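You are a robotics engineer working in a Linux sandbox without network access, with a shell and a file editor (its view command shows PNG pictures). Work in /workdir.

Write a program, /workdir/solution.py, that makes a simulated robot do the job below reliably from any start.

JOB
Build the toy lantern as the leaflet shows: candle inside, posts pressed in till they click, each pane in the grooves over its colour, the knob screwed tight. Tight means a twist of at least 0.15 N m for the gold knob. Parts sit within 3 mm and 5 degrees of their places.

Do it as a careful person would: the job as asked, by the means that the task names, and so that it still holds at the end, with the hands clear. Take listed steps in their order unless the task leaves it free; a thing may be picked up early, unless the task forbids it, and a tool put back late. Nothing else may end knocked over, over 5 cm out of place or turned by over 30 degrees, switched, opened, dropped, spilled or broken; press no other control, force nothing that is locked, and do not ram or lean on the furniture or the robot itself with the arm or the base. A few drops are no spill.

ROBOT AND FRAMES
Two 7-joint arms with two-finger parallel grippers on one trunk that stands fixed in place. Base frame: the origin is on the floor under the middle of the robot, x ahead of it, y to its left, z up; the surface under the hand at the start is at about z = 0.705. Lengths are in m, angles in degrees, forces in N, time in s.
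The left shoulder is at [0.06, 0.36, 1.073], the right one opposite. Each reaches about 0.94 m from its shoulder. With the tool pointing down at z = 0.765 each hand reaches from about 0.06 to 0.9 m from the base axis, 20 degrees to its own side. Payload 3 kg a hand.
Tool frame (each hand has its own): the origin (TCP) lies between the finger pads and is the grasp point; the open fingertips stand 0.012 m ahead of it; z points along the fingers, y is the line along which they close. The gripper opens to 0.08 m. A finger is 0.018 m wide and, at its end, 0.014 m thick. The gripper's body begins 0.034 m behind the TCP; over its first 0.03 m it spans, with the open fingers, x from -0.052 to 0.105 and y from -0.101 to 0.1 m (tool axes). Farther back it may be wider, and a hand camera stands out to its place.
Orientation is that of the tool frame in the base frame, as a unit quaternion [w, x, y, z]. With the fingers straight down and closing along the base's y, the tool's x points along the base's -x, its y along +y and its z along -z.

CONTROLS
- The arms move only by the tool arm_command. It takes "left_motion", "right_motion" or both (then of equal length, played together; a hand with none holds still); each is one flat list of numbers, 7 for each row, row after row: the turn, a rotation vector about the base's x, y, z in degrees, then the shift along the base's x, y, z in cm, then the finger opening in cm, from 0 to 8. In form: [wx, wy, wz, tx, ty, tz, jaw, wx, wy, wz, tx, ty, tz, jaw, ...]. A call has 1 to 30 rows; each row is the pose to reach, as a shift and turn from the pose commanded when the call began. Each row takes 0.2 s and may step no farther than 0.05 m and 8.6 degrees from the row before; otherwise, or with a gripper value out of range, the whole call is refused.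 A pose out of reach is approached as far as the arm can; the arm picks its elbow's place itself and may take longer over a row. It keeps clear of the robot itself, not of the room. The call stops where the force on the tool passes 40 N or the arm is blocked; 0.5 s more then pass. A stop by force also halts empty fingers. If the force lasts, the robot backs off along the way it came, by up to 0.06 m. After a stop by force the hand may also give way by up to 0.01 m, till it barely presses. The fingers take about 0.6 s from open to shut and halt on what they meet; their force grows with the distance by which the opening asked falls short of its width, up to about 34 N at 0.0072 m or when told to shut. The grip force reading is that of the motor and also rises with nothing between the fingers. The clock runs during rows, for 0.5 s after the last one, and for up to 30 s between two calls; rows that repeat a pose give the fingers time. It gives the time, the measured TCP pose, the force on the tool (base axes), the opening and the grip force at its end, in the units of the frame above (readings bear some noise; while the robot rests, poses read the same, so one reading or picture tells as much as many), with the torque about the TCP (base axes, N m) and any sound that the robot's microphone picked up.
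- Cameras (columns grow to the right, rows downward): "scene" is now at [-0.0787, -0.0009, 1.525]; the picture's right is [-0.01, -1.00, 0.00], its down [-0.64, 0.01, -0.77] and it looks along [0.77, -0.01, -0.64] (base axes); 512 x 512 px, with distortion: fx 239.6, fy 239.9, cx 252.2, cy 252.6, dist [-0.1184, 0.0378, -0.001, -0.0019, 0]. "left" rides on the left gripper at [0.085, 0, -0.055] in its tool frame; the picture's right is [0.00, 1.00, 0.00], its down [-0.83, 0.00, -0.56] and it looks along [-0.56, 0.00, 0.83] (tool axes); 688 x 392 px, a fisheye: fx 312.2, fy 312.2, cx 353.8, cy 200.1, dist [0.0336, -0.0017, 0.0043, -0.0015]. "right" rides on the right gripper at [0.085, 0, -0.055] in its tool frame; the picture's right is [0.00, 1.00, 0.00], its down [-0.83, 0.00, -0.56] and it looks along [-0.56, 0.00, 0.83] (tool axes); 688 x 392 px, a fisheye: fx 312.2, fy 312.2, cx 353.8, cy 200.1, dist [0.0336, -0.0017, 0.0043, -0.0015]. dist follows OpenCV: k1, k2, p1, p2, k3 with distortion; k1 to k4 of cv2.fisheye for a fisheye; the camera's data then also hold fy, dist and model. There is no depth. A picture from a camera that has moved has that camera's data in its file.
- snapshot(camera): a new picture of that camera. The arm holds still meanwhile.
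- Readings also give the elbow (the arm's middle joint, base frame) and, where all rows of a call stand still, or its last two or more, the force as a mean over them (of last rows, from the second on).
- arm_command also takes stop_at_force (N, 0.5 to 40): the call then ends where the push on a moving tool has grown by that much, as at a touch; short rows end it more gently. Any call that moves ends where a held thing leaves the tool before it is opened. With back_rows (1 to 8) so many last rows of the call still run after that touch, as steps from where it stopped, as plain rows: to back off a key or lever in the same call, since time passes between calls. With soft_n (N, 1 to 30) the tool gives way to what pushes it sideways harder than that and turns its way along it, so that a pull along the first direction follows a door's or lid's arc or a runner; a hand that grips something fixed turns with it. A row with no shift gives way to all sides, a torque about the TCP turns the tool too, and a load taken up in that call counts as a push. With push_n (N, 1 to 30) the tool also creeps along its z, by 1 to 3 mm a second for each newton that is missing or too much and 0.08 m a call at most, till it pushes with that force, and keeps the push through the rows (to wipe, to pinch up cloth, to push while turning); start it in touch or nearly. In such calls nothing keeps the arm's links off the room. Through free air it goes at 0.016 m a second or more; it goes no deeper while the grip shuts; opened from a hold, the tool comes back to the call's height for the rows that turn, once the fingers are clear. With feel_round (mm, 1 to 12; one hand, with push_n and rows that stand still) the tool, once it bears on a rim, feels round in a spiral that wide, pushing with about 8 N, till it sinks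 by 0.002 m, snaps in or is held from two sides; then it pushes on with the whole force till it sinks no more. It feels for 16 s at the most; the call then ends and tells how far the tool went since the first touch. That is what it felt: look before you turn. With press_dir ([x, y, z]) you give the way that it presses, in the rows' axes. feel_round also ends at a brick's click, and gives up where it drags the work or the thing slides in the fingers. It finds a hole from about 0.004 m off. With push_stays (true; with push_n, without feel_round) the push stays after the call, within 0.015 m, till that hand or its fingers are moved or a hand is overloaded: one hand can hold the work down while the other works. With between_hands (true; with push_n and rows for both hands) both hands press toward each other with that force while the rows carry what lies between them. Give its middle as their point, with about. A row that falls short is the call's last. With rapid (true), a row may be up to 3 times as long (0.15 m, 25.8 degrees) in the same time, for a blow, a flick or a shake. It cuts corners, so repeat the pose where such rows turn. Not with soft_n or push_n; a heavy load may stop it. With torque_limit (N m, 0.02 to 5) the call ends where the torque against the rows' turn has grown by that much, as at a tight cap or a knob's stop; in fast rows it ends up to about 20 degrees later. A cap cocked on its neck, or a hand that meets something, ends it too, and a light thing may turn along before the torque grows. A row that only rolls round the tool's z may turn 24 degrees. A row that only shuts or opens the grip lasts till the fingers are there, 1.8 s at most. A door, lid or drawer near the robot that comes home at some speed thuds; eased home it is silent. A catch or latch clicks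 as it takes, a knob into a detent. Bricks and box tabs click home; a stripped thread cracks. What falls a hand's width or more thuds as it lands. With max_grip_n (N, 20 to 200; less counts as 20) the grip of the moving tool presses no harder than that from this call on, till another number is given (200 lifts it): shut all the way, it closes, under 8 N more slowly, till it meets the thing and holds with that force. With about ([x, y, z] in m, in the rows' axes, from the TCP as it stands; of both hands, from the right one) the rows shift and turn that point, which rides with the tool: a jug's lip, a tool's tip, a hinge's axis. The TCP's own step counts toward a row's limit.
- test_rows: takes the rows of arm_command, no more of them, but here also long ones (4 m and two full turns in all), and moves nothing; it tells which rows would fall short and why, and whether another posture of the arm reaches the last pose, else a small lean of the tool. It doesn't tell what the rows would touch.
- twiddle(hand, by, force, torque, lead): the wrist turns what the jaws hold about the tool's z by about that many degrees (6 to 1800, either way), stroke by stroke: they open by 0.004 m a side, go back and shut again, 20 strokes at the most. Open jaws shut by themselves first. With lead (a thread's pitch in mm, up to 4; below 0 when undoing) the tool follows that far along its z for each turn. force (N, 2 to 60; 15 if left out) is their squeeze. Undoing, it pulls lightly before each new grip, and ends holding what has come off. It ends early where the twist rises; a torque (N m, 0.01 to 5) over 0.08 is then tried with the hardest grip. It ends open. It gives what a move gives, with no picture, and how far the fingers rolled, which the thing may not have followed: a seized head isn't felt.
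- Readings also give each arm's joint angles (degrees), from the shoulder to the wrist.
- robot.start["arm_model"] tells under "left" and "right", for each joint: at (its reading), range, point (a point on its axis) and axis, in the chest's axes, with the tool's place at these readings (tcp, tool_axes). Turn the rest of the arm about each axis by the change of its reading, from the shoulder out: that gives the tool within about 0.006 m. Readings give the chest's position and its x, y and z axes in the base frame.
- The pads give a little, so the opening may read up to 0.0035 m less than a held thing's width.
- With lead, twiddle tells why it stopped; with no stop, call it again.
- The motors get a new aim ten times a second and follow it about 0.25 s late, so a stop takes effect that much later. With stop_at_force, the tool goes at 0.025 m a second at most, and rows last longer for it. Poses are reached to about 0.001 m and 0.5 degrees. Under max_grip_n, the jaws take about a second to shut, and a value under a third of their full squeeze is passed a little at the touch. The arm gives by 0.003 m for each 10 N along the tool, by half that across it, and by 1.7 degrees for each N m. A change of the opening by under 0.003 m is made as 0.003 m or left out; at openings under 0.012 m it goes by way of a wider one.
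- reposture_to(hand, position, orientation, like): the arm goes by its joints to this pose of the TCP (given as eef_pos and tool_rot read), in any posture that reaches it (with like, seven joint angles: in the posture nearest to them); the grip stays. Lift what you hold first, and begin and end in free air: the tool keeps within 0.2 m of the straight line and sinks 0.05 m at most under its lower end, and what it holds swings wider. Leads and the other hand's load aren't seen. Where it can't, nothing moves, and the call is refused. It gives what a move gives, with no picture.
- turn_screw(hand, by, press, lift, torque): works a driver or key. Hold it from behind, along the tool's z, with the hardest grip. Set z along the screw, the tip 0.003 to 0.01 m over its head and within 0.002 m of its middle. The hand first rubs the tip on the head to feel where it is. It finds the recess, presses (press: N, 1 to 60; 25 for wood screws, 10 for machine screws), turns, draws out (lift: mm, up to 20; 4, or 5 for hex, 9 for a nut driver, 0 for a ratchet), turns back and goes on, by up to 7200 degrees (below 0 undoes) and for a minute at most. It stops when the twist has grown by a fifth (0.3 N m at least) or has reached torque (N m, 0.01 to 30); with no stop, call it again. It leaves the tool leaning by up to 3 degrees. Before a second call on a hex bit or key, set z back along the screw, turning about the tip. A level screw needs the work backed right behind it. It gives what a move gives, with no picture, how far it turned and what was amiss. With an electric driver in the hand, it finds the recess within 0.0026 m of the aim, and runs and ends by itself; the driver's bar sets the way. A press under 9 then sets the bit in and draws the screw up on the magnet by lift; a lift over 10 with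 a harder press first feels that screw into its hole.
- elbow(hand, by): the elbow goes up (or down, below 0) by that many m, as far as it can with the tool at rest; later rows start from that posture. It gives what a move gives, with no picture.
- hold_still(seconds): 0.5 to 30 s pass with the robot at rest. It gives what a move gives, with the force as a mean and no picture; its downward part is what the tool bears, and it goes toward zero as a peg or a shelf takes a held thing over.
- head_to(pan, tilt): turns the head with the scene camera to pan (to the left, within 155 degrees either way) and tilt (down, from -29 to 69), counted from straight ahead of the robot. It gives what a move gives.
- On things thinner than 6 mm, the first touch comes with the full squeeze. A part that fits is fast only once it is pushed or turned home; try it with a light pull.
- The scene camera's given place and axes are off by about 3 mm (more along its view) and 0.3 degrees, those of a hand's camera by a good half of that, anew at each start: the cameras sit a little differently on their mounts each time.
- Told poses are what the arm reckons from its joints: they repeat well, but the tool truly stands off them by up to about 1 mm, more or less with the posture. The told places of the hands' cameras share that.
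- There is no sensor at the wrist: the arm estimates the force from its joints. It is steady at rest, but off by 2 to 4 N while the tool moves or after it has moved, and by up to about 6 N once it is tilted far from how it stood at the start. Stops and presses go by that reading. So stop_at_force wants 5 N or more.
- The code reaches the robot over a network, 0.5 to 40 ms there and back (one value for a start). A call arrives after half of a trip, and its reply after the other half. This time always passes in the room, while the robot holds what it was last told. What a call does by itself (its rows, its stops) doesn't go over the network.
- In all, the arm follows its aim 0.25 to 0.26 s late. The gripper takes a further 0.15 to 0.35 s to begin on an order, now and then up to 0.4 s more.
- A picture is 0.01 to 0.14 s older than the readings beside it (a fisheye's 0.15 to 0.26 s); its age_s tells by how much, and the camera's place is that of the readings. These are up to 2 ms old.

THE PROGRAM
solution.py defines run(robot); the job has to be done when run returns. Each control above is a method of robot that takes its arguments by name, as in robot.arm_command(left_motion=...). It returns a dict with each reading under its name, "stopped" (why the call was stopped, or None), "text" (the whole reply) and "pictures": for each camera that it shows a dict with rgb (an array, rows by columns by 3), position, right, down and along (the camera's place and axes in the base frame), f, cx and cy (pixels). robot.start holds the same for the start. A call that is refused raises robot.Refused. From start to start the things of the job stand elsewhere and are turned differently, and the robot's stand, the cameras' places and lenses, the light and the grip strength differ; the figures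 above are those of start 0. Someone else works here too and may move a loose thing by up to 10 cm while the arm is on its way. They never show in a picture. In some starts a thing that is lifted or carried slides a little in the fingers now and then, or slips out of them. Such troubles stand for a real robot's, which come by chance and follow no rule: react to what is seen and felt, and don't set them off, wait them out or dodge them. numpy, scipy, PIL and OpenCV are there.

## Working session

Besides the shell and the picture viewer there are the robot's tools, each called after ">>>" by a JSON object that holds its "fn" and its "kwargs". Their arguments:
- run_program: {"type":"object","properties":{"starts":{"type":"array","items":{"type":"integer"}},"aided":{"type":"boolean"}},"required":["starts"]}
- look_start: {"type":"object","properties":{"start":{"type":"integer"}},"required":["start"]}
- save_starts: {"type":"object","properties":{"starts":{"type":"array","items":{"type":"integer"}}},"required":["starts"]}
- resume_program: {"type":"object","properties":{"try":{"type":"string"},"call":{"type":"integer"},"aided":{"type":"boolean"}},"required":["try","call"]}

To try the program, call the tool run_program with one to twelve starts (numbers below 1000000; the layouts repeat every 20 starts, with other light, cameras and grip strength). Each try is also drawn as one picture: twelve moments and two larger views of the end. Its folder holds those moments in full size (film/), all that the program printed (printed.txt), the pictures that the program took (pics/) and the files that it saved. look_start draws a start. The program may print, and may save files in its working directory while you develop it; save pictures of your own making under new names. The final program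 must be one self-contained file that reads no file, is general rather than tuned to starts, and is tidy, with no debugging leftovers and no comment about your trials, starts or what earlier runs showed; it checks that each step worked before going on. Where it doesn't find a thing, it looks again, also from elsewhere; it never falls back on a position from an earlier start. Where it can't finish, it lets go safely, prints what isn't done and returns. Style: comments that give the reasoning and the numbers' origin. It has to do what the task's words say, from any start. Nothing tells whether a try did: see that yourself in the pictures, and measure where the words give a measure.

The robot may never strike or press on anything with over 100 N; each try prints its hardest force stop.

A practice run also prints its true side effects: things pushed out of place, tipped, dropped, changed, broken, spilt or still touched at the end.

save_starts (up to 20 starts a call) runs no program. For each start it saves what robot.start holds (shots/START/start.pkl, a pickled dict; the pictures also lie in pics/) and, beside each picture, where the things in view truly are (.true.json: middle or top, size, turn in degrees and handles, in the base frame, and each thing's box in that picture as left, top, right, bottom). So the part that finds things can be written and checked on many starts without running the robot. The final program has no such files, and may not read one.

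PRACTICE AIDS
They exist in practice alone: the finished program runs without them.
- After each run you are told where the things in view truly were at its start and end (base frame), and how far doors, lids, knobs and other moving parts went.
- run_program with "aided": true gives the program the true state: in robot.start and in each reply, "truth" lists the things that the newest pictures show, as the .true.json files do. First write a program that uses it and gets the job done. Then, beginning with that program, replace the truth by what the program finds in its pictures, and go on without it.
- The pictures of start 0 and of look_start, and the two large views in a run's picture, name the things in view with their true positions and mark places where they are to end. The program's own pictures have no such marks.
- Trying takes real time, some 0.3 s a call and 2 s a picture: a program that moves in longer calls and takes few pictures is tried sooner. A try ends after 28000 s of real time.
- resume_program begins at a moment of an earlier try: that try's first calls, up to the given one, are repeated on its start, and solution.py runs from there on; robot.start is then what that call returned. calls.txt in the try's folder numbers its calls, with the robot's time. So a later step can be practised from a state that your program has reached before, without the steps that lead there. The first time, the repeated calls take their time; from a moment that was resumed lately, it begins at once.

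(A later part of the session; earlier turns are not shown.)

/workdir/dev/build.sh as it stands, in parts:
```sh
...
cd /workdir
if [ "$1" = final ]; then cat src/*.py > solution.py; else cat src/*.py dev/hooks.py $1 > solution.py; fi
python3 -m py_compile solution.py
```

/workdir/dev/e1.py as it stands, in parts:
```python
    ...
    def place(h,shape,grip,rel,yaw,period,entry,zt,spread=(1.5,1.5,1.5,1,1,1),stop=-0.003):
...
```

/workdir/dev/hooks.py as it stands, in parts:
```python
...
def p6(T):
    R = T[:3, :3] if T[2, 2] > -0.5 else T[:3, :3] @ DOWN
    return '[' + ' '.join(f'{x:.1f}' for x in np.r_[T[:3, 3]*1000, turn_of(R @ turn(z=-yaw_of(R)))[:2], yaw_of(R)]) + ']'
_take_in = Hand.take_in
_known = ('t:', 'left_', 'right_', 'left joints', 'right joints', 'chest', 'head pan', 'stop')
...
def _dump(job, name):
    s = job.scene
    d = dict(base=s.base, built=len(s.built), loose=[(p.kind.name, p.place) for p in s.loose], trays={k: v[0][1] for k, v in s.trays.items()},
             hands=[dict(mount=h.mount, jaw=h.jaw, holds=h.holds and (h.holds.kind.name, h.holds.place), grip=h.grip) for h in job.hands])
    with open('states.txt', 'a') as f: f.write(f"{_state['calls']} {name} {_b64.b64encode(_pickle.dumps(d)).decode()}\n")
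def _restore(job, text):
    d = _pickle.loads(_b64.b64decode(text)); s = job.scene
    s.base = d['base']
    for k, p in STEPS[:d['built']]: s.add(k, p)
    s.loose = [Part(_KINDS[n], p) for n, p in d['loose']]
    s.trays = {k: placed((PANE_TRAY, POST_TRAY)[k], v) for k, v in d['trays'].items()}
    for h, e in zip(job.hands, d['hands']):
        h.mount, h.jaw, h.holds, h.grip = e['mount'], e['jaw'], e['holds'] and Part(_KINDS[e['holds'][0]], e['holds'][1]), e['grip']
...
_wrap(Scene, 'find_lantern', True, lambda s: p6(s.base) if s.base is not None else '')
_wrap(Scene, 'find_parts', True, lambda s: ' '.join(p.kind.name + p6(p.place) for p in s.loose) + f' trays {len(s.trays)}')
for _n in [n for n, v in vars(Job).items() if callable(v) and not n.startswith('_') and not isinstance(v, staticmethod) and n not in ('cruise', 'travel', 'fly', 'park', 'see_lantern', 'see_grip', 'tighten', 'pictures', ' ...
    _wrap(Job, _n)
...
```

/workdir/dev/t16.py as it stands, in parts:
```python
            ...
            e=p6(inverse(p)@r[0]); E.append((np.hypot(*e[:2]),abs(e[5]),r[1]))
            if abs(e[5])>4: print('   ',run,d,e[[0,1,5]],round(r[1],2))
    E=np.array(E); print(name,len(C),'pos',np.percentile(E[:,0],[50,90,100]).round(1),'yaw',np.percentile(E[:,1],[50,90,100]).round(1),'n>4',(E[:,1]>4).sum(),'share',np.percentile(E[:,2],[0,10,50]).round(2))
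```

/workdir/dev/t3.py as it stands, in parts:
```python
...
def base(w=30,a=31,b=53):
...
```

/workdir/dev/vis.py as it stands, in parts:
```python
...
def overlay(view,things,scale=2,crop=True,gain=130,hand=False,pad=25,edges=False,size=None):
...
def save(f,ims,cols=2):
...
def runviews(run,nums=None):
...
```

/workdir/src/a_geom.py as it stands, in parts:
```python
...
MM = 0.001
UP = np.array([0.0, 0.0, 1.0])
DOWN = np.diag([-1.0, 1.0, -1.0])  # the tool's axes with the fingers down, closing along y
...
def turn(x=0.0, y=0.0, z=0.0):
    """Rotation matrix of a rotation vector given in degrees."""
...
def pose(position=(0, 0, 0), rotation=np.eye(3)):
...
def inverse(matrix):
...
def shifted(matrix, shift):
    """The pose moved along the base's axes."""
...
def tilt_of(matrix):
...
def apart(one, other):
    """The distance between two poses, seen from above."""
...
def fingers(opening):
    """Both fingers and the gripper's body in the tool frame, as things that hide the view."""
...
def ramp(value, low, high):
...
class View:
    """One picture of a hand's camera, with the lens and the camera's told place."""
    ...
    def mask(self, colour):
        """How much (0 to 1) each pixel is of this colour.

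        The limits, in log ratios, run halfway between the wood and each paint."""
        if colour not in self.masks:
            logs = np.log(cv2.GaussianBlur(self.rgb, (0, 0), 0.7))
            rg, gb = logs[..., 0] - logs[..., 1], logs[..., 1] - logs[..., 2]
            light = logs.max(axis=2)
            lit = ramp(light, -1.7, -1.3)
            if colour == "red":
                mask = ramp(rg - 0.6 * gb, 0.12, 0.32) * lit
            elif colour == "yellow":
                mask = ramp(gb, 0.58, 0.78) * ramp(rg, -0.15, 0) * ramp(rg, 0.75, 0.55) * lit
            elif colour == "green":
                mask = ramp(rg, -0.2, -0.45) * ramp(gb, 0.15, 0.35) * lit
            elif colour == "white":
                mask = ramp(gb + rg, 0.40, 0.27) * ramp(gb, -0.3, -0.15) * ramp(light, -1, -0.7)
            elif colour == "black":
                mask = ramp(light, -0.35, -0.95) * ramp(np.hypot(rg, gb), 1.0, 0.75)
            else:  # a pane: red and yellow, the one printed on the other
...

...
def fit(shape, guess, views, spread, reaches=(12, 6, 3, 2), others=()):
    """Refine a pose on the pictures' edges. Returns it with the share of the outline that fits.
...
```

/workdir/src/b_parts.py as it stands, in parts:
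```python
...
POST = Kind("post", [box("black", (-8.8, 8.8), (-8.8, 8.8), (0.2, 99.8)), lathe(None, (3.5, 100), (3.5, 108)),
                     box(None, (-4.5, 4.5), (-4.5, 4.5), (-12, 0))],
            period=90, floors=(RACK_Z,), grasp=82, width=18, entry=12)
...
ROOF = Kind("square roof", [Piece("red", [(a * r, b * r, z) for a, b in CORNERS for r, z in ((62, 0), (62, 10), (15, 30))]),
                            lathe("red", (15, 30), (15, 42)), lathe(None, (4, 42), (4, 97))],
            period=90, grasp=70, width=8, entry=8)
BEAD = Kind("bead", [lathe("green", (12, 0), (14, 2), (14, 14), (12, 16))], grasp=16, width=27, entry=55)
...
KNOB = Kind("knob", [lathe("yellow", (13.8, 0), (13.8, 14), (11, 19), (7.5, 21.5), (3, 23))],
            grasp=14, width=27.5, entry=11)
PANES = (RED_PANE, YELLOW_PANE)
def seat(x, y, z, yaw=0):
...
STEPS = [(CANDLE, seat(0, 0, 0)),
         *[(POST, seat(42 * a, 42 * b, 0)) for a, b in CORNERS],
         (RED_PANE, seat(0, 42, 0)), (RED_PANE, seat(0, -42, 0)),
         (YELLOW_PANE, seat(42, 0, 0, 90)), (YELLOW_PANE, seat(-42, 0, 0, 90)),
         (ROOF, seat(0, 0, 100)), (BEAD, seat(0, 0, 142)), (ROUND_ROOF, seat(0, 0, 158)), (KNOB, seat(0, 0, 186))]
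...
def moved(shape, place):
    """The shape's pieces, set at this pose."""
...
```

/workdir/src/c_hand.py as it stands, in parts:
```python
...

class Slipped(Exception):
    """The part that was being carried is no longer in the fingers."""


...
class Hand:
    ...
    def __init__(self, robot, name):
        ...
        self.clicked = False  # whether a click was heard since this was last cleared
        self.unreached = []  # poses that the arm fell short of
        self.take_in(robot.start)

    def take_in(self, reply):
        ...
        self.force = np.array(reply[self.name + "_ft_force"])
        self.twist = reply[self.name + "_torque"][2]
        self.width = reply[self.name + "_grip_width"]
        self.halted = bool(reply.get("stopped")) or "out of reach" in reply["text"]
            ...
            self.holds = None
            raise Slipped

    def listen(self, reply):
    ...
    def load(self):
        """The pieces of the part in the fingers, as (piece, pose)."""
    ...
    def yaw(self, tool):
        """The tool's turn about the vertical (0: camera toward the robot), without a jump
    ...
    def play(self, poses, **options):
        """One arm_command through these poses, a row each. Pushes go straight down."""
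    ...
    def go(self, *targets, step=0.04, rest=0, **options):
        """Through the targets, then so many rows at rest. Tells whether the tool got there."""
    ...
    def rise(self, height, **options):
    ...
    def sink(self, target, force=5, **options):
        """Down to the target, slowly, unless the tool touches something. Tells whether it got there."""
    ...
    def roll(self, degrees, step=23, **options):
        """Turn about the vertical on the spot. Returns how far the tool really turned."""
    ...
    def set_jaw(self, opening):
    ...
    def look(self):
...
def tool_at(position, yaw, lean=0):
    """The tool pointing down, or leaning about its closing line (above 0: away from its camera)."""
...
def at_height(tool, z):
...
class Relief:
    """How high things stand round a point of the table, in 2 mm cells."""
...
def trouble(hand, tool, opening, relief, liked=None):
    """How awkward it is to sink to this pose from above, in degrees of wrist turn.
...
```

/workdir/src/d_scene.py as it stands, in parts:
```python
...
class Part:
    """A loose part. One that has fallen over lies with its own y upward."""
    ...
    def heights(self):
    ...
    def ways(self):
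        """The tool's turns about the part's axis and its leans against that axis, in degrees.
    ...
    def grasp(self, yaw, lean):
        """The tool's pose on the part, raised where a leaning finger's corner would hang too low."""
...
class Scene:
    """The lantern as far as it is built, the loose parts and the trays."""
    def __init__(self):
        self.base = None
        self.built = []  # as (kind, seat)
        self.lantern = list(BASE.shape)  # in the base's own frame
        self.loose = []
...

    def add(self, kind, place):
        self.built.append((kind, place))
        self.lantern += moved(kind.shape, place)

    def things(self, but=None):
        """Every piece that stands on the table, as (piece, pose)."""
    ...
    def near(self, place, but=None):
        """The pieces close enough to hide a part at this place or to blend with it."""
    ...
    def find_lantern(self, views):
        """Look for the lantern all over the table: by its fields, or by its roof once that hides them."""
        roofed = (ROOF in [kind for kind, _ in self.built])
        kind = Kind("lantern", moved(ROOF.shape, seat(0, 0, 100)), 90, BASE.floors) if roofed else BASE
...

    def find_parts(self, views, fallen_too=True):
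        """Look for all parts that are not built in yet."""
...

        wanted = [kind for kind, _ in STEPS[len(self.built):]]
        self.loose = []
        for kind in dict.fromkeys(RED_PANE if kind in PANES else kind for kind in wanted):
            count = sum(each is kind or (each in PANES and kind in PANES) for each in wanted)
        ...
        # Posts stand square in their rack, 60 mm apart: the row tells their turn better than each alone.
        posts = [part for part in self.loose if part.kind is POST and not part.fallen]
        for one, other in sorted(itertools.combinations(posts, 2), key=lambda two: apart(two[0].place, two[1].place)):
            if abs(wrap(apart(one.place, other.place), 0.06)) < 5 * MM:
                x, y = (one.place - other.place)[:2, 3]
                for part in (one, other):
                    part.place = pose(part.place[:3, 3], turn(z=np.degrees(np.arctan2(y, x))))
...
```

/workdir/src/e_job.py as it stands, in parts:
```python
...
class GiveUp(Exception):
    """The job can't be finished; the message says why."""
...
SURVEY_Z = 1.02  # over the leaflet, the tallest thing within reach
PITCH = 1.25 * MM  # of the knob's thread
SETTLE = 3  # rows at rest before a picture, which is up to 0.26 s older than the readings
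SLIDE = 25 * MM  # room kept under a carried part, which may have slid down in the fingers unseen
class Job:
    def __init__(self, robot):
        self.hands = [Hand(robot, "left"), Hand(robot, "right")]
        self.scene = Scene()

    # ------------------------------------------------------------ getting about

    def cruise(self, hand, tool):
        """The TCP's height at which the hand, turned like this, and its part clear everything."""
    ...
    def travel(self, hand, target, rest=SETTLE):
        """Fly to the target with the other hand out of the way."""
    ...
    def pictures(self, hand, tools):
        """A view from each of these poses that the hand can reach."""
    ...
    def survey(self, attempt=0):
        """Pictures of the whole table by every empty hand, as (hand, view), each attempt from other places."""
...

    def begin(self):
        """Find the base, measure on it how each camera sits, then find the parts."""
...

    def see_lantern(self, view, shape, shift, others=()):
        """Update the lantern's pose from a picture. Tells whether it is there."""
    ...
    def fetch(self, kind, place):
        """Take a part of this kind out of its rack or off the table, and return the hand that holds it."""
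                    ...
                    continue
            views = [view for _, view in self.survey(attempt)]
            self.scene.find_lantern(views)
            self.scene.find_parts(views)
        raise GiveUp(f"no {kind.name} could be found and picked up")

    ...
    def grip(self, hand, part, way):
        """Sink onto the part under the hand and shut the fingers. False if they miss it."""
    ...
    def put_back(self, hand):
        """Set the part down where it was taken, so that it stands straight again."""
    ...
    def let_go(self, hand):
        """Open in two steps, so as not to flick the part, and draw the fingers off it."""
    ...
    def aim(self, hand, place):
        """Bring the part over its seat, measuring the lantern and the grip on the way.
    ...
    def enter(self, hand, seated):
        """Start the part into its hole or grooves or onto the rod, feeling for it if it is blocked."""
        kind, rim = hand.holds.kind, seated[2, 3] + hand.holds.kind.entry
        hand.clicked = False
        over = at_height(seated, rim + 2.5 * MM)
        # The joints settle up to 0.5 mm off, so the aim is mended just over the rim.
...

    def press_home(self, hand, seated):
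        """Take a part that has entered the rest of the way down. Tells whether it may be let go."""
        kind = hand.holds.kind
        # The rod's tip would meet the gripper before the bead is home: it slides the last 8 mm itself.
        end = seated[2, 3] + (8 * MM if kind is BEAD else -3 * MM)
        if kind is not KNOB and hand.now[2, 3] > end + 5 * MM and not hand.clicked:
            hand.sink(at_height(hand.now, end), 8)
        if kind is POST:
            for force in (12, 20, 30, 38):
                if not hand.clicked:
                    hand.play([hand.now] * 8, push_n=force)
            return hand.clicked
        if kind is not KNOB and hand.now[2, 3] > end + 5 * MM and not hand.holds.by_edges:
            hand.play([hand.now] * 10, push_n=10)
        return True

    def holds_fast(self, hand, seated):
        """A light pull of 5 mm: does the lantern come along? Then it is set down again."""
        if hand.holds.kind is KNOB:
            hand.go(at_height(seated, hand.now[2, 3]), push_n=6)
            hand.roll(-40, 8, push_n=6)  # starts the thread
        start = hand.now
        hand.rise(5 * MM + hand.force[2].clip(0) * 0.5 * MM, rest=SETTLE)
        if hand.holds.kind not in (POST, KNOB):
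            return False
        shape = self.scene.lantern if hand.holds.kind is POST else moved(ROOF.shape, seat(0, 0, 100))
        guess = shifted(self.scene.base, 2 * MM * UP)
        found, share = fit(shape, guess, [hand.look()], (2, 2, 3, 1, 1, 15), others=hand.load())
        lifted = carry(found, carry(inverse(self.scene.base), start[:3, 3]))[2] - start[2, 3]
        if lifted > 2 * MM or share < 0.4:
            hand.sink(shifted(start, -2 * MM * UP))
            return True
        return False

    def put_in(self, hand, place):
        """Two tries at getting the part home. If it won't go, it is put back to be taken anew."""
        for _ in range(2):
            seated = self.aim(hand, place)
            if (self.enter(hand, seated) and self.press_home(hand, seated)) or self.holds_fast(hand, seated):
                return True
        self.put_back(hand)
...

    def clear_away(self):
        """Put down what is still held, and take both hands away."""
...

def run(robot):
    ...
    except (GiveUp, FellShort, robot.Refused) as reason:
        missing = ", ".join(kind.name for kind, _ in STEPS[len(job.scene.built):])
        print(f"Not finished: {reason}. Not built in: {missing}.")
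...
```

```bash
cd /workdir && cat > dev/show.py <<'E'
# show.py run kind view [view..]: overlay of the logged refine result + mask
exec(open('/workdir/dev/vis.py').read())
import re
run,name=sys.argv[1:3]; ns=[int(a) for a in sys.argv[3:]]
K={k.name:k for k,_ in STEPS}[name]; V=runviews(run,ns); ims=[]
for n in ns:
    l=[l for l in open(f'/workdir/runs/{run}/log.txt') if re.match(rf'\s+refine {name} \[(\d+, )?{n}\]',l)][0]
    a=[float(x) for x in l.split('] [')[1].split(']')[0].split()]
    p=pose(np.array(a[:3])/1000,turn(a[3],a[4],0)@turn(z=a[5])); v=V[n]
    ims.append(overlay(v,[(K.shape,p)],size=400,pad=50,gain=170))
    w=View.__new__(View); w.__dict__=dict(v.__dict__); w.rgb=np.dstack([v.mask(K.shape[0].colour)]*3)
    ims.append(overlay(w,[(K.shape,p)],size=400,pad=50,gain=200))
save('/tmp/a.png',ims,4)
E
python3 dev/show.py 023_start101 post 25; python3 dev/knobtruth.py 023_start103 30 | tail -16;  awk '/> build_in post/{n++} n==3' runs/023_start116/log.txt | cut -c1-160 | sed -n 14,30p
```

```text
351 933.5 69.6 Fz 0.0 Tz 0.25 w 26.7 knob 6.0 roof -84.0 rel 90.0 
352 932.7 -45.5 Fz 7.2 Tz 0.18 w 26.7 knob -110.0 roof -84.0 rel 334.0 
353 932.6 -60.8 Fz 13.3 Tz 0.2 w 26.7 knob -125.0 roof -84.0 rel 319.0 
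354 932.6 -62.8 Fz 12.5 Tz 0.2 w 26.7 knob -127.0 roof -84.0 rel 317.0 
355 932.6 -64.8 Fz 12.5 Tz 0.21 w 26.7 knob -129.0 roof -84.0 rel 315.0 
356 932.6 -66.9 Fz 11.9 Tz 0.38 w 26.7 knob -131.0 roof -84.0 rel 313.0 
357 932.5 -68.7 Fz 12.5 Tz 0.37 w 26.7 knob -132.0 roof -84.0 rel 312.0 
358 932.5 -70.7 Fz 12.4 Tz 0.32 w 26.7 knob -135.0 roof -84.0 rel 309.0 
359 932.5 -72.8 Fz 12.5 Tz 0.29 w 26.7 knob -137.0 roof -84.0 rel 307.0 
360 932.5 -74.7 Fz 12.3 Tz 0.18 w 26.7 knob -138.0 roof -84.0 rel 306.0 
361 932.5 -71.0 Fz 7.5 Tz 0.18 w 26.7 knob -135.0 roof -84.0 rel 309.0 
362 932.5 -71.0 Fz 0.6 Tz 0.22 w 31.7 knob -135.0 roof -84.0 rel 309.0 
363 932.5 -71.0 Fz 0.6 Tz 0.22 w 45.5 knob -135.0 roof -84.0 rel 309.0 
364 960.7 -70.5 Fz -0.9 Tz 0.05 w 45.5 knob -135.0 roof -84.0 rel 309.0 
366 1021.2 -0.1 Fz 1.3 Tz 0.11 w 45.5 knob -135.0 roof -84.0 rel 309.0 
367 1019.4 -0.0 Fz -1.1 Tz 0.15 w 40.6 knob -135.0 roof -84.0 rel 309.0 
    c97 t175 l [505.0 310.0 807.6 -0.1 -0.1 -89.8] F -1.7 -2.0 1.4 Tz -0.07 w 18.0   
< grip True 
    c98 t177 l [504.7 309.7 831.9 -0.2 -0.0 -89.8] F -1.2 -3.3 0.5 Tz -0.19 w 17.8   T[-1, 0, 58] tilt 0
> aim left 
    c99 t181 l [535.8 -1.1 961.0 -0.1 0.3 6.3] F -0.2 -2.7 0.1 Tz -0.17 w 17.4   T[-1, 0, 58] tilt 0
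   fit see_grip [32] [536.5 -0.9 960.9 -0.2 0.2 6.4] d [-0.3 -0.1 0.0 0.1 -0.1 -0.0] 0.87
   fit see_grip [32] [536.4 -1.0 937.4 -0.2 0.4 6.3] d [-0.3 -0.1 23.5 0.0 0.1 0.0] 0.96
   fit see_lantern [32] [489.3 35.8 729.3 0.0 0.1 -83.6] d [0.4 -0.3 0.3 -0.1 0.0 -0.0] 0.97
    c101 t183 l [535.3 -0.9 871.9 0.1 -0.1 6.7] F 0.0 -5.0 0.7 Tz -0.15 w 17.4   T[-1, 0, 58] tilt 0
   fit see_grip [33] [535.5 -0.7 871.7 0.1 -0.0 6.7] d [0.0 -0.0 -0.0 -0.0 0.0 0.0] 0.98
   fit see_grip [33] [535.5 -0.7 871.7 0.1 0.0 6.7] d [-0.0 -0.0 0.0 -0.0 0.1 -0.0] 0.97
   fit see_lantern [33] [489.5 35.8 729.7 -0.0 0.1 -83.6] d [-0.0 0.2 0.7 -0.1 -0.0 0.1] 0.92
> enter left 
    c103 t186 l [534.9 -1.6 849.4 0.2 -0.1 6.7] F -1.3 -4.0 0.9 Tz -0.07 w 17.4   T[0, -1, 57] tilt 0
    c104 t187 l [534.7 -1.7 849.4 0.1 -0.6 6.2] F -0.7 -4.0 0.0 Tz -0.09 w 17.4   T[-1, -1, 58] tilt 0
    c105 t189 l [535.4 -1.4 836.0 -0.3 -0.1 6.1] F -0.5 -2.8 1.4 Tz -0.1 w 17.4 row 9 (left hand): TOUCH  T[0, 0, 58] tilt 0
< enter True 
```

View /tmp/a.png

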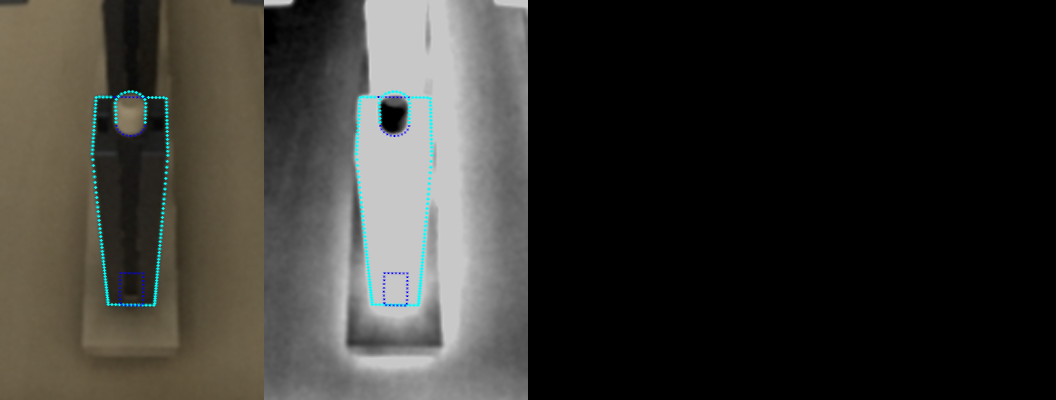

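```bash
cd /workdir && sed -i "s/^for name,f in .*/def cl(L,k): return cv2.morphologyEx(L,cv2.MORPH_CLOSE,np.ones((k,k)))-L\nfor name,f in [('hat61 .25-.7',lambda L,w:ramp(cl(L,61),.25,.7)*ramp(L,-.2,-.6)),('hat61 .3-.9',lambda L,w:ramp(cl(L,61),.3,.9)*ramp(L,-.2,-.6)),('hat71 .2-.9',lambda L,w:ramp(cl(L,71),.2,.9)*ramp(L,-.1,-.6)),('hat61 .2-1.1',lambda L,w:ramp(cl(L,61),.2,1.1)),('rel-.3..-1',lambda L,w:ramp(L-w,-.3,-1))]:/; s/02\[02\]_/02[023]_/" dev/t16.py && sed -i "s/            if abs(e\[5\])>4: print/            if d[2]==0 and (abs(e[5])>4 or r[1]<.6): print/" dev/t16.py && python3 dev/t16.py | uniq
```

```text
Traceback (most recent call last):
  File "/workdir/dev/t16.py", line 34, in <module>
    r=fit(POST.shape,p@pose([d[0],d[1],0],turn(z=d[2])),[v],slack(POST,8,12),others=o)
                                                            ~~~~~^^^^^^^^^^^
TypeError: slack() missing 1 required positional argument: 'degrees'
```

```bash
cd /workdir && sed -i "s/slack(POST,8,12)/slack(POST,p,8,12)/" dev/t16.py && python3 dev/t16.py | uniq
```

```text
    020_start46 (0, 0, 0) [  1.     0.19 -16.64] 0.63
    022_start101 (0, 0, 0) [-0.76 -0.94  8.91] 0.72
hat61 .25-.7 58 pos [0.6 1.3 1.9] yaw [ 0.3  1.  18.2] n>4 7 share [0.63 0.85 0.91]
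    020_start46 (0, 0, 0) [ -0.56   1.2  -14.18] 0.75
    022_start101 (0, 0, 0) [-0.7  -0.92  8.88] 0.75
hat61 .3-.9 58 pos [0.6 1.3 2.5] yaw [ 0.3  1.1 29.4] n>4 7 share [0.68 0.86 0.94]
    020_start46 (0, 0, 0) [  0.39   0.57 -15.62] 0.65
    022_start101 (0, 0, 0) [-0.77 -0.95  8.98] 0.74
hat71 .2-.9 58 pos [0.6 1.3 2.3] yaw [ 0.3  1.  28.9] n>4 7 share [0.62 0.85 0.92]
    020_start46 (0, 0, 0) [  0.95   0.22 -16.36] 0.67
    022_start101 (0, 0, 0) [-0.75 -0.95  8.86] 0.77
hat61 .2-1.1 58 pos [0.6 1.3 2.3] yaw [ 0.3  0.9 29. ] n>4 7 share [0.67 0.88 0.95]
    020_start46 (0, 0, 0) [ -0.98   1.48 -13.6 ] 0.75
    022_start101 (0, 0, 0) [-0.77 -0.95  9.  ] 0.77
rel-.3..-1 58 pos [0.6 1.3 2.4] yaw [ 0.3  0.9 29.2] n>4 7 share [0.68 0.86 0.93]
```

```bash
cd /workdir && for r in 023_start103 023_start116; do echo $r; python3 dev/knobtruth.py $r 150 | awk '$3!="" {printf "%s y%s F%s T%s w%s r%s | ", $1,$3,$5,$7,$9,$15}' | fold -w 2000 | tail -c 2700; echo; done
```

```text
023_start103
F5.0 T0.34 w27.1 r158.0 | 293 y-19.5 F4.4 T0.26 w27.1 r118.0 | 294 y-19.4 F-3.7 T0.16 w27.1 r118.0 | 296 y-19.3 F2.1 T0.27 w27.1 r118.0 | 297 y-109.5 F5.2 T-0.05 w27.1 r28.0 | 298 y-109.5 F-0.2 T-0.04 w45.9 r28.0 | 299 y-109.5 F0.7 T0.05 w45.9 r28.0 | 300 y50.9 F2.2 T0.14 w45.9 r28.0 | 301 y70.5 F0.7 T0.26 w45.9 r28.0 | 302 y70.0 F1.3 T0.28 w45.9 r28.0 | 303 y70.0 F0.8 T0.3 w26.7 r28.0 | 304 y-90.5 F3.2 T0.05 w26.7 r228.0 | 305 y139.7 F4.2 T0.17 w26.7 r99.0 | 306 y139.5 F-1.5 T0.14 w45.9 r99.0 | 307 y139.9 F-1.7 T0.26 w45.9 r99.0 | 308 y-60.0 F2.4 T0.23 w45.9 r99.0 | 309 y70.5 F0.3 T0.31 w45.9 r99.0 | 310 y69.6 F0.3 T0.28 w45.9 r99.0 | 311 y69.6 F2.8 T0.25 w26.7 r98.0 | 312 y-90.6 F7.2 T0.3 w26.7 r298.0 | 313 y139.8 F4.4 T0.05 w26.7 r168.0 | 314 y139.8 F-0.6 T0.04 w45.9 r168.0 | 315 y139.8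 F-0.7 T-0.11 w45.9 r168.0 | 316 y-59.6 F1.9 T0.05 w45.9 r168.0 | 317 y70.7 F-0.7 T0.14 w45.9 r168.0 | 318 y69.5 F-0.3 T0.15 w45.9 r168.0 | 319 y69.4 F-0.4 T0.13 w26.7 r168.0 | 320 y-90.6 F4.9 T0.22 w26.7 r8.0 | 321 y139.9 F3.5 T0.03 w26.7 r238.0 | 322 y140.0 F-0.2 T0.05 w45.5 r239.0 | 323 y140.1 F-0.8 T0.03 w45.5 r239.0 | 324 y-59.6 F1.2 T0.05 w45.5 r239.0 | 325 y70.0 F-0.7 T0.12 w45
.5 r239.0 | 326 y69.7 F-0.4 T0.23 w45.5 r239.0 | 327 y69.6 F-0.7 T0.19 w27.1 r239.0 | 328 y-90.4 F5.9 T0.11 w27.1 r79.0 | 329 y140.0 F7.1 T0.03 w27.1 r309.0 | 330 y140.1 F0.9 T0.05 w45.9 r309.0 | 331 y140.0 F0.2 T0.09 w45.9 r309.0 | 332 y-59.8 F-0.7 T0.34 w45.9 r309.0 | 333 y70.8 F1.7 T0.08 w45.9 r309.0 | 334 y69.4 F1.7 T0.04 w45.9 r309.0 | 335 y69.4 F1.4 T0.02 w26.7 r309.0 | 336 y-90.8 F4.6 T0.13 w26.7 r149.0 | 337 y139.9 F7.4 T0.15 w26.7 r20.0 | 338 y139.7 F0.4 T0.17 w45.5 r19.0 | 339 y140.2 F-1.6 T0.07 w45.5 r19.0 | 340 y-59.6 F0.7 T0.24 w45.5 r19.0 | 341 y70.0 F0.3 T0.16 w45.5 r19.0 | 342 y69.6 F0.4 T0.24 w45.5 r19.0 | 343 y69.6 F0.5 T0.23 w27.1 r19.0 | 344 y-90.2 F8.3 T0.08 w27.1 r221.0 | 345 y139.8 F3.8 T0.17 w27.1 r91.0 | 346 y139.7 F-0.4 T0.2 w44.9 r90.0 | 347 y140.1 F0.3 T0.07 w44.9 r90.0 | 348 y-59.6 F-1.3 T0.2 w44.9 r90.0 | 349 y70.5 F0.1 T0.19 w44.9 r90.0 | 350 y69.6 F0.2 T0.3 w44.9 r90.0 | 351 y69.6 F0.0 T0.25 w26.7 r90.0 | 352 y-45.5 F7.2 T0.18 w26.7 r334.0 | 353 y-60.8 F13.3 T0.2 w26.7 r319.0 | 354 y-62.8 F12.5 T0.2 w26.7 r317.0 | 355 y-64.8 F12.5 T0.21 w26.7 r315.0 | 356 y-66.9 F11.9 T0.38 w26.7 r313.0 | 357 y-68.7 F12.5 T0.37 w26.7 r312.0 | 358 y-70.7 F12.4 T0.32 w26.7 r309.0 | 359 y-72.8 F12.5 T0.29 w26.7 r307.0 | 360 y-74.7 F12.3 T0.18 w26.7 r306.0 | 361 y-71.0 F7.5 T0.18 w26.7 r309.0 | 362 y-71.0 F0.6 T0.22 w31.7 r309.0 | 363 y-71.0 F0.6 T0.22 w45.5 r309.0 | 364 y-70.5 F-0.9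 T0.05 w45.5 r309.0 | 366 y-0.1 F1.3 T0.11 w45.5 r309.0 | 367 y-0.0 F-1.1 T0.15 w40.6 r309.0 | 
023_start116
6.8 r233.0 | 338 y-90.6 F5.5 T-0.02 w26.8 r72.0 | 339 y140.1 F4.2 T-0.17 w26.8 r303.0 | 340 y140.0 F-1.7 T-0.1 w46.0 r303.0 | 341 y140.0 F-2.0 T-0.19 w46.0 r303.0 | 342 y-59.6 F-0.2 T-0.07 w46.0 r303.0 | 343 y70.5 F-0.8 T-0.12 w46.0 r303.0 | 344 y69.6 F0.7 T-0.01 w46.0 r303.0 | 345 y69.6 F1.1 T0.01 w26.6 r303.0 | 346 y-90.6 F4.6 T-0.05 w26.6 r143.0 | 347 y139.6 F5.0 T-0.18 w26.6 r13.0 | 348 y139.6 F1.0 T-0.2 w45.8 r13.0 | 349 y140.1 F0.0 T-0.03 w45.8 r13.0 | 350 y-59.7 F-0.5 T-0.1
6 w45.8 r13.0 | 351 y70.2 F-0.7 T-0.07 w45.8 r13.0 | 352 y69.6 F0.4 T-0.04 w45.8 r13.0 | 353 y69.6 F0.7 T-0.05 w27.1 r13.0 | 354 y-90.4 F8.0 T-0.13 w27.1 r214.0 | 355 y139.8 F3.7 T-0.14 w27.1 r84.0 | 356 y139.5 F-0.8 T-0.13 w46.0 r84.0 | 357 y140.0 F-0.9 T-0.04 w46.0 r84.0 | 358 y-60.1 F-0.3 T-0.13 w46.0 r84.0 | 359 y70.5 F1.9 T-0.1 w46.0 r84.0 | 360 y69.6 F0.5 T-0.06 w46.0 r84.0 | 361 y69.6 F0.2 T-0.04 w26.8 r83.0 | 362 y-90.6 F7.7 T-0.16 w26.8 r284.0 | 363 y-168.0 F6.5 T-0.06 w26.8 r206.0 | 364 y177.1 F12.0 T-0.13 w26.8 r191.0 | 365 y162.1 F11.5 T-0.24 w26.8 r176.0 | 366 y162.1 F1.1 T-0.23 w45.8 r176.0 | 367 y162.5 F0.2 T-0.15 w45.8 r176.0 | 368 y-37.4 F0.3 T-0.07 w45.8 r176.0 | 369 y70.2 F1.1 T-0.06 w45.8 r176.0 | 370 y69.5 F0.8 T-0.13 w45.8 r176.0 | 371 y69.6 F0.5 T-0.06 w26.8 r176.0 | 372 y54.5 F11.4 T-0.11 w26.8 r161.0 | 373 y39.8 F12.3 T-0.21 w26.8 r146.0 | 374 y24.7 F12.3 T-0.19 w26.8 r131.0 | 375 y9.6 F12.1 T-0.07 w26.8 r116.0 | 376 y-5.4 F11.7 T-0.01 w26.8 r101.0 | 377 y-7.3 F11.6 T-0.14 w26.8 r99.0 | 378 y-22.3 F10.4 T-0.12 w26.8 r84.0 | 379 y-37.4 F13.5 T-0.01 w26.8 r69.0 | 380 y-39.2 F10.4 T0.0 w26.8 r67.0 | 381 y-54.3 F11.4 T-0.1 w26.8 r52.0 | 382 y-69.2 F12.1 T-0.06 w26.8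 r37.0 | 383 y-84.3 F10.3 T-0.05 w26.8 r22.0 | 384 y-99.3 F13.6 T0.03 w26.8 r7.0 | 385 y-101.0 F10.5 T-0.05 w26.8 r5.0 | 386 y-116.2 F10.9 T0.04 w26.8 r350.0 | 387 y-118.0 F11.0 T0.17 w26.8 r349.0 | 388 y-120.1 F10.8 T0.29 w26.8 r347.0 | 389 y-121.9 F11.9 T0.18 w26.8 r347.0 | 390 y-123.9 F12.7 T0.15 w26.8 r346.0 | 391 y-126.1 F11.3 T0.11 w26.8 r346.0 | 392 y-128.0 F11.5 T0.03 w26.8 r346.0 | 393 y-130.1 F11.7 T0.18 w26.8 r346.0 | 394 y-144.7 F10.1 T0.3 w27.1 r337.0 | 395 y-146.6 F12.7 T0.17 w27.1 r337.0 | 396 y-148.4 F12.7 T0.19 w27.1 r337.0 | 397 y-150.8 F9.9 T0.26 w27.3 r337.0 | 398 y-152.9 F9.5 T0.31 w27.3 r337.0 | 399 y-155.0 F10.1 T0.2 w27.3 r337.0 | 400 y-157.0 F9.4 T0.17 w27.3 r337.0 | 401 y-159.1 F12.2 T0.19 w27.3 r337.0 | 402 y-155.8 F4.1 T-0.34 w27.3 r337.0 | 403 y-155.9 F0.1
 T-0.11 w32.1 r337.0 | 404 y-155.9 F0.0 T-0.12 w45.1 r337.0 | 405 y-155.4 F1.2 T-0.03 w45.1 r337.0 | 407 y-77.5 F-0.3 T-0.01 w45.1 r337.0 | 408 y-0.0 F0.4 T-0.13 w45.1 r337.0 | 409 y0.0 F1.8 T-0.15 w79.4 r337.0 | 
```

```bash
cd /workdir
python3 - <<'E'
p='src/a_geom.py'; s=open(p).read()
s=s.replace('''            elif colour == "black":
                mask = ramp(light, -0.35, -0.95) * ramp(np.hypot(rg, gb), 1.0, 0.75)''','''            elif colour == "black":  # darker than all round it: shaded wood is as dark as a post's glossy side
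                around = cv2.morphologyEx(light, cv2.MORPH_CLOSE, np.ones((61, 61)))
                mask = ramp(around - light, 0.2, 1.1) * ramp(np.hypot(rg, gb), 1.0, 0.75)''')
open(p,'w').write(s)

p='src/c_hand.py'; s=open(p).read()
s=s.replace('''class Slipped(Exception):
    """The part that was being carried is no longer in the fingers."""
''','''class Slipped(Exception):
    """The part is no longer in the fingers of the hand that is named."""
''')
s=s.replace("            raise Slipped\n","            raise Slipped(self)\n")
s=s.replace('''        self.unreached = []  # poses that the arm fell short of
''','''        self.unreached = []  # poses that the arm fell short of
        self.twists = []  # every reading of the torque about the vertical
''')
s=s.replace('''        self.twist = reply[self.name + "_torque"][2]
''','''        self.twists.append(reply[self.name + "_torque"][2])
''')
open(p,'w').write(s)

p='src/d_scene.py'; s=open(p).read()
s=s.replace('''        self.built = []  # as (kind, seat)
''','''        self.todo = list(STEPS)
''')
s=s.replace('''    def add(self, kind, place):
        self.built.append((kind, place))
        self.lantern += moved(kind.shape, place)
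''','''    def next_step(self):
        """The leaflet's next step. The panes' order is free, so a fallen one waits till the rack is empty."""
        standing = [part.kind for part in self.loose if not part.fallen]
        if self.todo[0][0] in PANES:
            return next((step for step in self.todo if step[0] in PANES and step[0] in standing), self.todo[0])
        return self.todo[0]

    def add(self, kind, place):
        self.todo = [step for step in self.todo if step[1] is not place]
        self.lantern += moved(kind.shape, place)
''')
s=s.replace("roofed = (ROOF in [kind for kind, _ in self.built])","roofed = ROOF not in [kind for kind, _ in self.todo]")
s=s.replace('''        wanted = [kind for kind, _ in STEPS[len(self.built):]]
        self.loose = []
''','''        wanted = [kind for kind, _ in self.todo]
        known, self.loose = self.loose, []
''')
s=s.replace('''        posts = [part for part in self.loose if part.kind is POST and not part.fallen]
''','''        posts = [part for part in self.loose if part.kind is POST and not part.fallen]
        for part, old in itertools.product(posts, known):
            if old.kind is POST and not old.fallen and apart(part.place, old.place) < 8 * MM:
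                part.place = pose(part.place[:3, 3], old.place[:3, :3])
''')
open(p,'w').write(s)

p='src/e_job.py'; s=open(p).read()
s=s.replace('''PITCH = 1.25 * MM  # of the knob's thread
''','''PITCH, TURNS = 1.25 * MM, 6  # the knob's thread: 7.5 mm from where it takes to the seat
''')
s=s.replace('''        self.scene = Scene()
''','''        self.scene = Scene()
        self.turned = 0  # how far the knob has run down its thread, in degrees
''')
s=s.replace('''    def begin(self):''','''    def look_again(self, attempt=0):
        views = [view for _, view in self.survey(attempt)]
        self.scene.find_lantern(views)
        self.scene.find_parts(views)

    def begin(self):''')
s=s.replace('''            views = [view for _, view in self.survey(attempt)]
            self.scene.find_lantern(views)
            self.scene.find_parts(views)
        raise GiveUp(f"no''','''            self.look_again(attempt)
        raise GiveUp(f"no''')
s=s.replace("        hand.clicked = False\n        over =","        hand.clicked, self.turned = False, 0\n        over =")
a=s.index('    def press_home('); b=s.index('    def clear_away(')
s=s[:a]+'''    def press_home(self, hand, seated):
        """Take a part that has entered the rest of the way down. Tells whether it may be let go."""
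        part, kind = hand.holds, hand.holds.kind
        if kind is KNOB:
            self.start_thread(hand, seated)
            return True
        # The rod's tip would meet the gripper before the bead is home: it slides the last 8 mm itself.
        end = seated[2, 3] + (8 * MM if kind is BEAD else -3 * MM)
        if hand.now[2, 3] > end + 5 * MM and not hand.clicked:
            hand.sink(at_height(hand.now, end), 8)
        if kind is POST:
            for force in (12, 20, 30, 38):
                if not hand.clicked:
                    hand.play([hand.now] * 8, push_n=force)
            return hand.clicked
        if hand.now[2, 3] > end + 5 * MM and not part.by_edges:
            hand.play([hand.now] * 10, push_n=10)
        return True

    def holds_fast(self, hand, seated):
        """Try a post or the knob with a light pull of 5 mm. If the lantern comes along, it is set down again."""
        kind, scene = hand.holds.kind, self.scene
        if kind is KNOB:
            self.start_thread(hand, seated)
        start = hand.now
        hand.rise(5 * MM + max(hand.force[2], 0) * 0.5 * MM, rest=SETTLE)  # a push has bent the arm by 0.5 mm/N
        if kind not in (POST, KNOB):
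            return False
        shape = scene.lantern if kind is POST else moved(ROOF.shape, seat(0, 0, 100))
        found, share = fit(shape, shifted(scene.base, 2 * MM * UP), [hand.look()], (2, 2, 3, 1, 1, 15), others=hand.load())
        if (found @ inverse(scene.base) @ start)[2, 3] - start[2, 3] < 2 * MM and share > 0.4:
            return False
        hand.sink(shifted(start, -2 * MM * UP))
        return True

    def put_in(self, hand, place):
        """Two tries at getting the part home. If it won't go, it is put back to be taken anew."""
        for _ in range(2):
            seated = self.aim(hand, place)
            if (self.enter(hand, seated) and self.press_home(hand, seated)) or self.holds_fast(hand, seated):
                return True
        self.put_back(hand)
        return False

    def take_again(self, kind, place):
        """Grip, with the tool upright, a part that stands at this place in the lantern but isn't home."""
        scene = self.scene
        part, relief = Part(kind, scene.base @ place), Relief(scene.things(), scene.base[:3, 3])
        hand, way = min(((hand, way) for hand in self.hands for way in part.ways() if way[1] == 0),
                        key=lambda each: trouble(each[0], part.grasp(*each[1]), part.opening, relief))
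        hand.jaw = part.opening
        self.travel(hand, at_height(part.grasp(*way), part.heights().max() + 32 * MM))
        self.see_lantern(hand.look(), scene.lantern + moved(kind.shape, place), 3)
        part.place = scene.base @ place
        if not self.grip(hand, part, way):
            raise Slipped(hand)
        return hand

    # ------------------------------------------------------------ the knob

    def start_thread(self, hand, seated):
        """Centre the knob on the rod and give it a first 40 degrees."""
        hand.go(at_height(seated, hand.now[2, 3]), push_n=6)
        self.turned -= hand.roll(-40, 8, push_n=6)

    def screw(self, hand):
        """Run the knob down its thread in strokes of the wrist, and tighten it. Tells whether it is tight.

        A push keeps the light lantern from turning along (each newton is good for 0.02 N m) but
        takes from the pads' hold on the knob, so several are tried."""
        seated = hand.now[:3, 3] - (TURNS - self.turned / 360) * PITCH * UP
        first, level, pushes = len(hand.twists) - 3, None, itertools.cycle((11, 14, 9))
        while self.turned < (TURNS + 2.5) * 360:
            before = hand.yaw(hand.now)
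            room, free = before - hand.middle + 145, TURNS * 360 - 25 - self.turned
            tight = False
            if room < 35:
                self.regrip(hand, seated + max(TURNS - self.turned / 360, 0) * PITCH * UP)
                continue
            if free > 5:
                hand.roll(-min(room, free), push_n=6)
            else:
                level = np.median(hand.twists[first:]) if level is None else level  # while it still ran freely
                tight = self.tighten(hand, level, next(pushes))
            self.turned += max(before - hand.yaw(hand.now), 5)
            if tight and self.turned > TURNS * 360 + 25:
                hand.play([pose(hand.now[:3, 3], turn(z=3) @ hand.now[:3, :3])] * 6, push_n=6)  # take the strain off
                return True
        return False

    def regrip(self, hand, middle):
        """Open, turn the wrist back as far as it goes and take the knob again."""
        knob, hand.holds = hand.holds, None
        hand.set_jaw(knob.opening)
        hand.go(tool_at(middle + 6 * MM * UP, hand.yaw(hand.now)))  # a push leaves the arm's aim some mm deeper
        hand.roll(hand.middle + 145 - hand.yaw(hand.now))
        hand.go(tool_at(middle, hand.middle + 145))
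        hand.holds = knob
        hand.set_jaw(0)

    @staticmethod
    def tighten(hand, level, push):
        """Turn on by 15 degrees, and tell whether the knob holds against the twist asked for.

        Each move shifts the twist's reading by chance, by some 0.08 N m. So a high reading is
        followed by small steps, and the mean of eight must lie 0.21 N m over the free-running
        level: the 0.15 N m asked for and twice the mean's scatter."""
        for count in range(1, 9):
            hand.play([pose(hand.now[:3, 3], turn(z=-(2 if count > 1 else 15) * share) @ hand.now[:3, :3])
                       for share in (0.5, 1, 1)], push_n=push)
            if np.mean(hand.twists[-count:]) - level < 0.09 + 0.12 * count / 8:
                return False
        return True

    # ------------------------------------------------------------ checking

    def inspect(self, hand, kind, place):
        """How high the part stands over its seat, or None if it isn't there, seen from up to three sides."""
        scene = self.scene
        seat_now = scene.base @ place
        x, y = (seat_now - scene.base)[:2, 3]
        # A pane has been seen edge on so far: it is looked at from across the lantern.
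        yaws = np.degrees(np.arctan2(y, x)) + np.array([-40, 40]) if kind in PANES else hand.middle + np.array([0, 90])
        height = max(seat_now[2, 3] + kind.top + 42 * MM, self.cruise(hand, tool_at(UP, 0)))
        liked = (hand.yaw(hand.now) + hand.middle) / 2
        tools = sorted((tool_at([*seat_now[:2, 3], height], yaw) for yaw in yaws), key=lambda each: abs(hand.yaw(each) - liked))
        for tool in [None] * (kind not in PANES) + tools:
            for view in [hand.look()] if tool is None else self.pictures(hand, [tool]):
                self.see_lantern(view, scene.lantern + moved(kind.shape, place), 3)
                want, fits = scene.base @ place, []
                for gap in np.arange(0, kind.entry + MM, 7 * MM):
                    if not fits or fits[0][1] < 0.8:
                        fits.append(fit(kind.shape, shifted(want, gap * UP), [view], (0.5, 0.5, 3, 0.3, 0.3, 0.3),
                                        others=scene.near(want)))
                found, share = max(fits, key=lambda each: each[1] + 0.1 * (each is fits[0]))
                if share > 0.5 and apart(found, want) < 3 * MM:
                    return found[2, 3] - want[2, 3]
        return None

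    def see_home(self, hand, kind, place, done):
        """Check the part that was let go, and press or screw it on if need be. False if it isn't there.

        done: whether the work on it ended well."""
        for _ in range(3):
            gap = self.inspect(hand, kind, place)
            if gap is None:
                return kind is POST and hand.clicked
            if done and gap < 2.5 * MM:
                return True
            hand = self.take_again(kind, shifted(place, max(gap, 0) * UP))
            if kind is KNOB:
                self.turned = min(self.turned, (TURNS + 1.5 - gap / PITCH) * 360)  # the gap is known to 1.5 turns
                done = self.screw(hand)
            else:
                hand.clicked, done = False, True
                hand.play([hand.now] * 3, push_n=10, feel_round=3)
                self.press_home(hand, self.scene.base @ place @ inverse(hand.grip))
            self.let_go(hand)
        raise GiveUp(f"the {kind.name} is in its place, but won't go home")

    def build_in(self, kind, place):
        """Fetch a part of this kind and put it into its place, till it is seen to sit there."""
        for _ in range(6):
            try:
                hand = self.fetch(kind, place)
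                if not self.put_in(hand, place):
                    continue
                # A leaning hand can't screw: it lets go, and the knob is taken again.
                done = kind is not KNOB or (tilt_of(hand.now) > 178 and self.screw(hand))
                self.let_go(hand)
            except Slipped as slip:
                hand, done = slip.args[0], kind not in (POST, KNOB)
                hand.clicked = False
                hand.set_jaw(min(kind.width + 18 * MM, 0.08))
                if apart(hand.now, self.scene.base @ place) > 30 * MM:  # else it may have dropped into its place
                    self.look_again()
                    continue
            with contextlib.suppress(Slipped):
                if self.see_home(hand, kind, place, done):
                    self.scene.add(kind, place)
                    return
            self.look_again()
        raise GiveUp(f"the {kind.name} doesn't stay in the fingers or won't go into its place")

    def build(self):
        self.begin()
        while self.scene.todo:
            self.build_in(*self.scene.next_step())

'''+s[b:]
s=s.replace("for kind, _ in STEPS[len(job.scene.built):])","for kind, _ in job.scene.todo)")
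open(p,'w').write(s)

p='dev/hooks.py'; s=open(p).read()
s=s.replace("built=len(s.built)","built=[i for i, st in enumerate(STEPS) if not any(st[1] is t[1] for t in s.todo)]")
s=s.replace("    for k, p in STEPS[:d['built']]: s.add(k, p)","    for i in (range(d['built']) if isinstance(d['built'], int) else d['built']): s.add(*STEPS[i])")
s=s.replace("'choose_seat', 'put_in')","'choose_seat', 'put_in', 'look_again', 'start_thread')")
s=s.replace("p.kind.name + p6(p.place) for p in s.loose","p.kind.name + p6(p.place) + ('FALLEN' if p.fallen else '') for p in s.loose")
s=s.replace("""    R = T[:3, :3] if T[2, 2] > -0.5 else T[:3, :3] @ DOWN
""","""    R = T[:3, :3] if T[2, 2] > -0.5 else T[:3, :3] @ DOWN
    if abs(T[2, 1]) > .8: R = T[:3, :3] @ turn(x=-90)
""")
open(p,'w').write(s)
E
dev/build.sh dev/none.py; python3 dev/t8.py 2>&1 | grep -o "^[0-9]* [0-9]*s [0-9]* [0-9]\|post:[^ ]*\( X[0-9.]*\)\?" | paste - - ; grep build_in runs/023_start116/states.txt | cut -c1-20 | head -3
```

```text
0 7s 13 2	post:0.96,0.96,0.95,0.95
21 7s 11 0	post:0.84,0.69,0.68
23 8s 13 2	post:0.94,0.94,0.84,0.81
24 7s 13 2	post:0.97,0.94,0.91,0.87
25 7s 13 2	post:0.98,0.97,0.94,0.89
26 7s 13 2	post:0.97,0.91,0.88,0.85
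27 8s 13 2	post:0.96,0.94,0.92,0.89
28 7s 13 2	post:0.97,0.95,0.92,0.76
29 8s 13 2	post:0.95,0.93,0.89,0.88
30 7s 13 2	post:0.98,0.97,0.94,0.93
31 7s 13 2	post:0.98,0.95,0.94,0.93
30 build_in gASV/QsA
50 build_in gASV8QsA
70 build_in gASVTQsA
```

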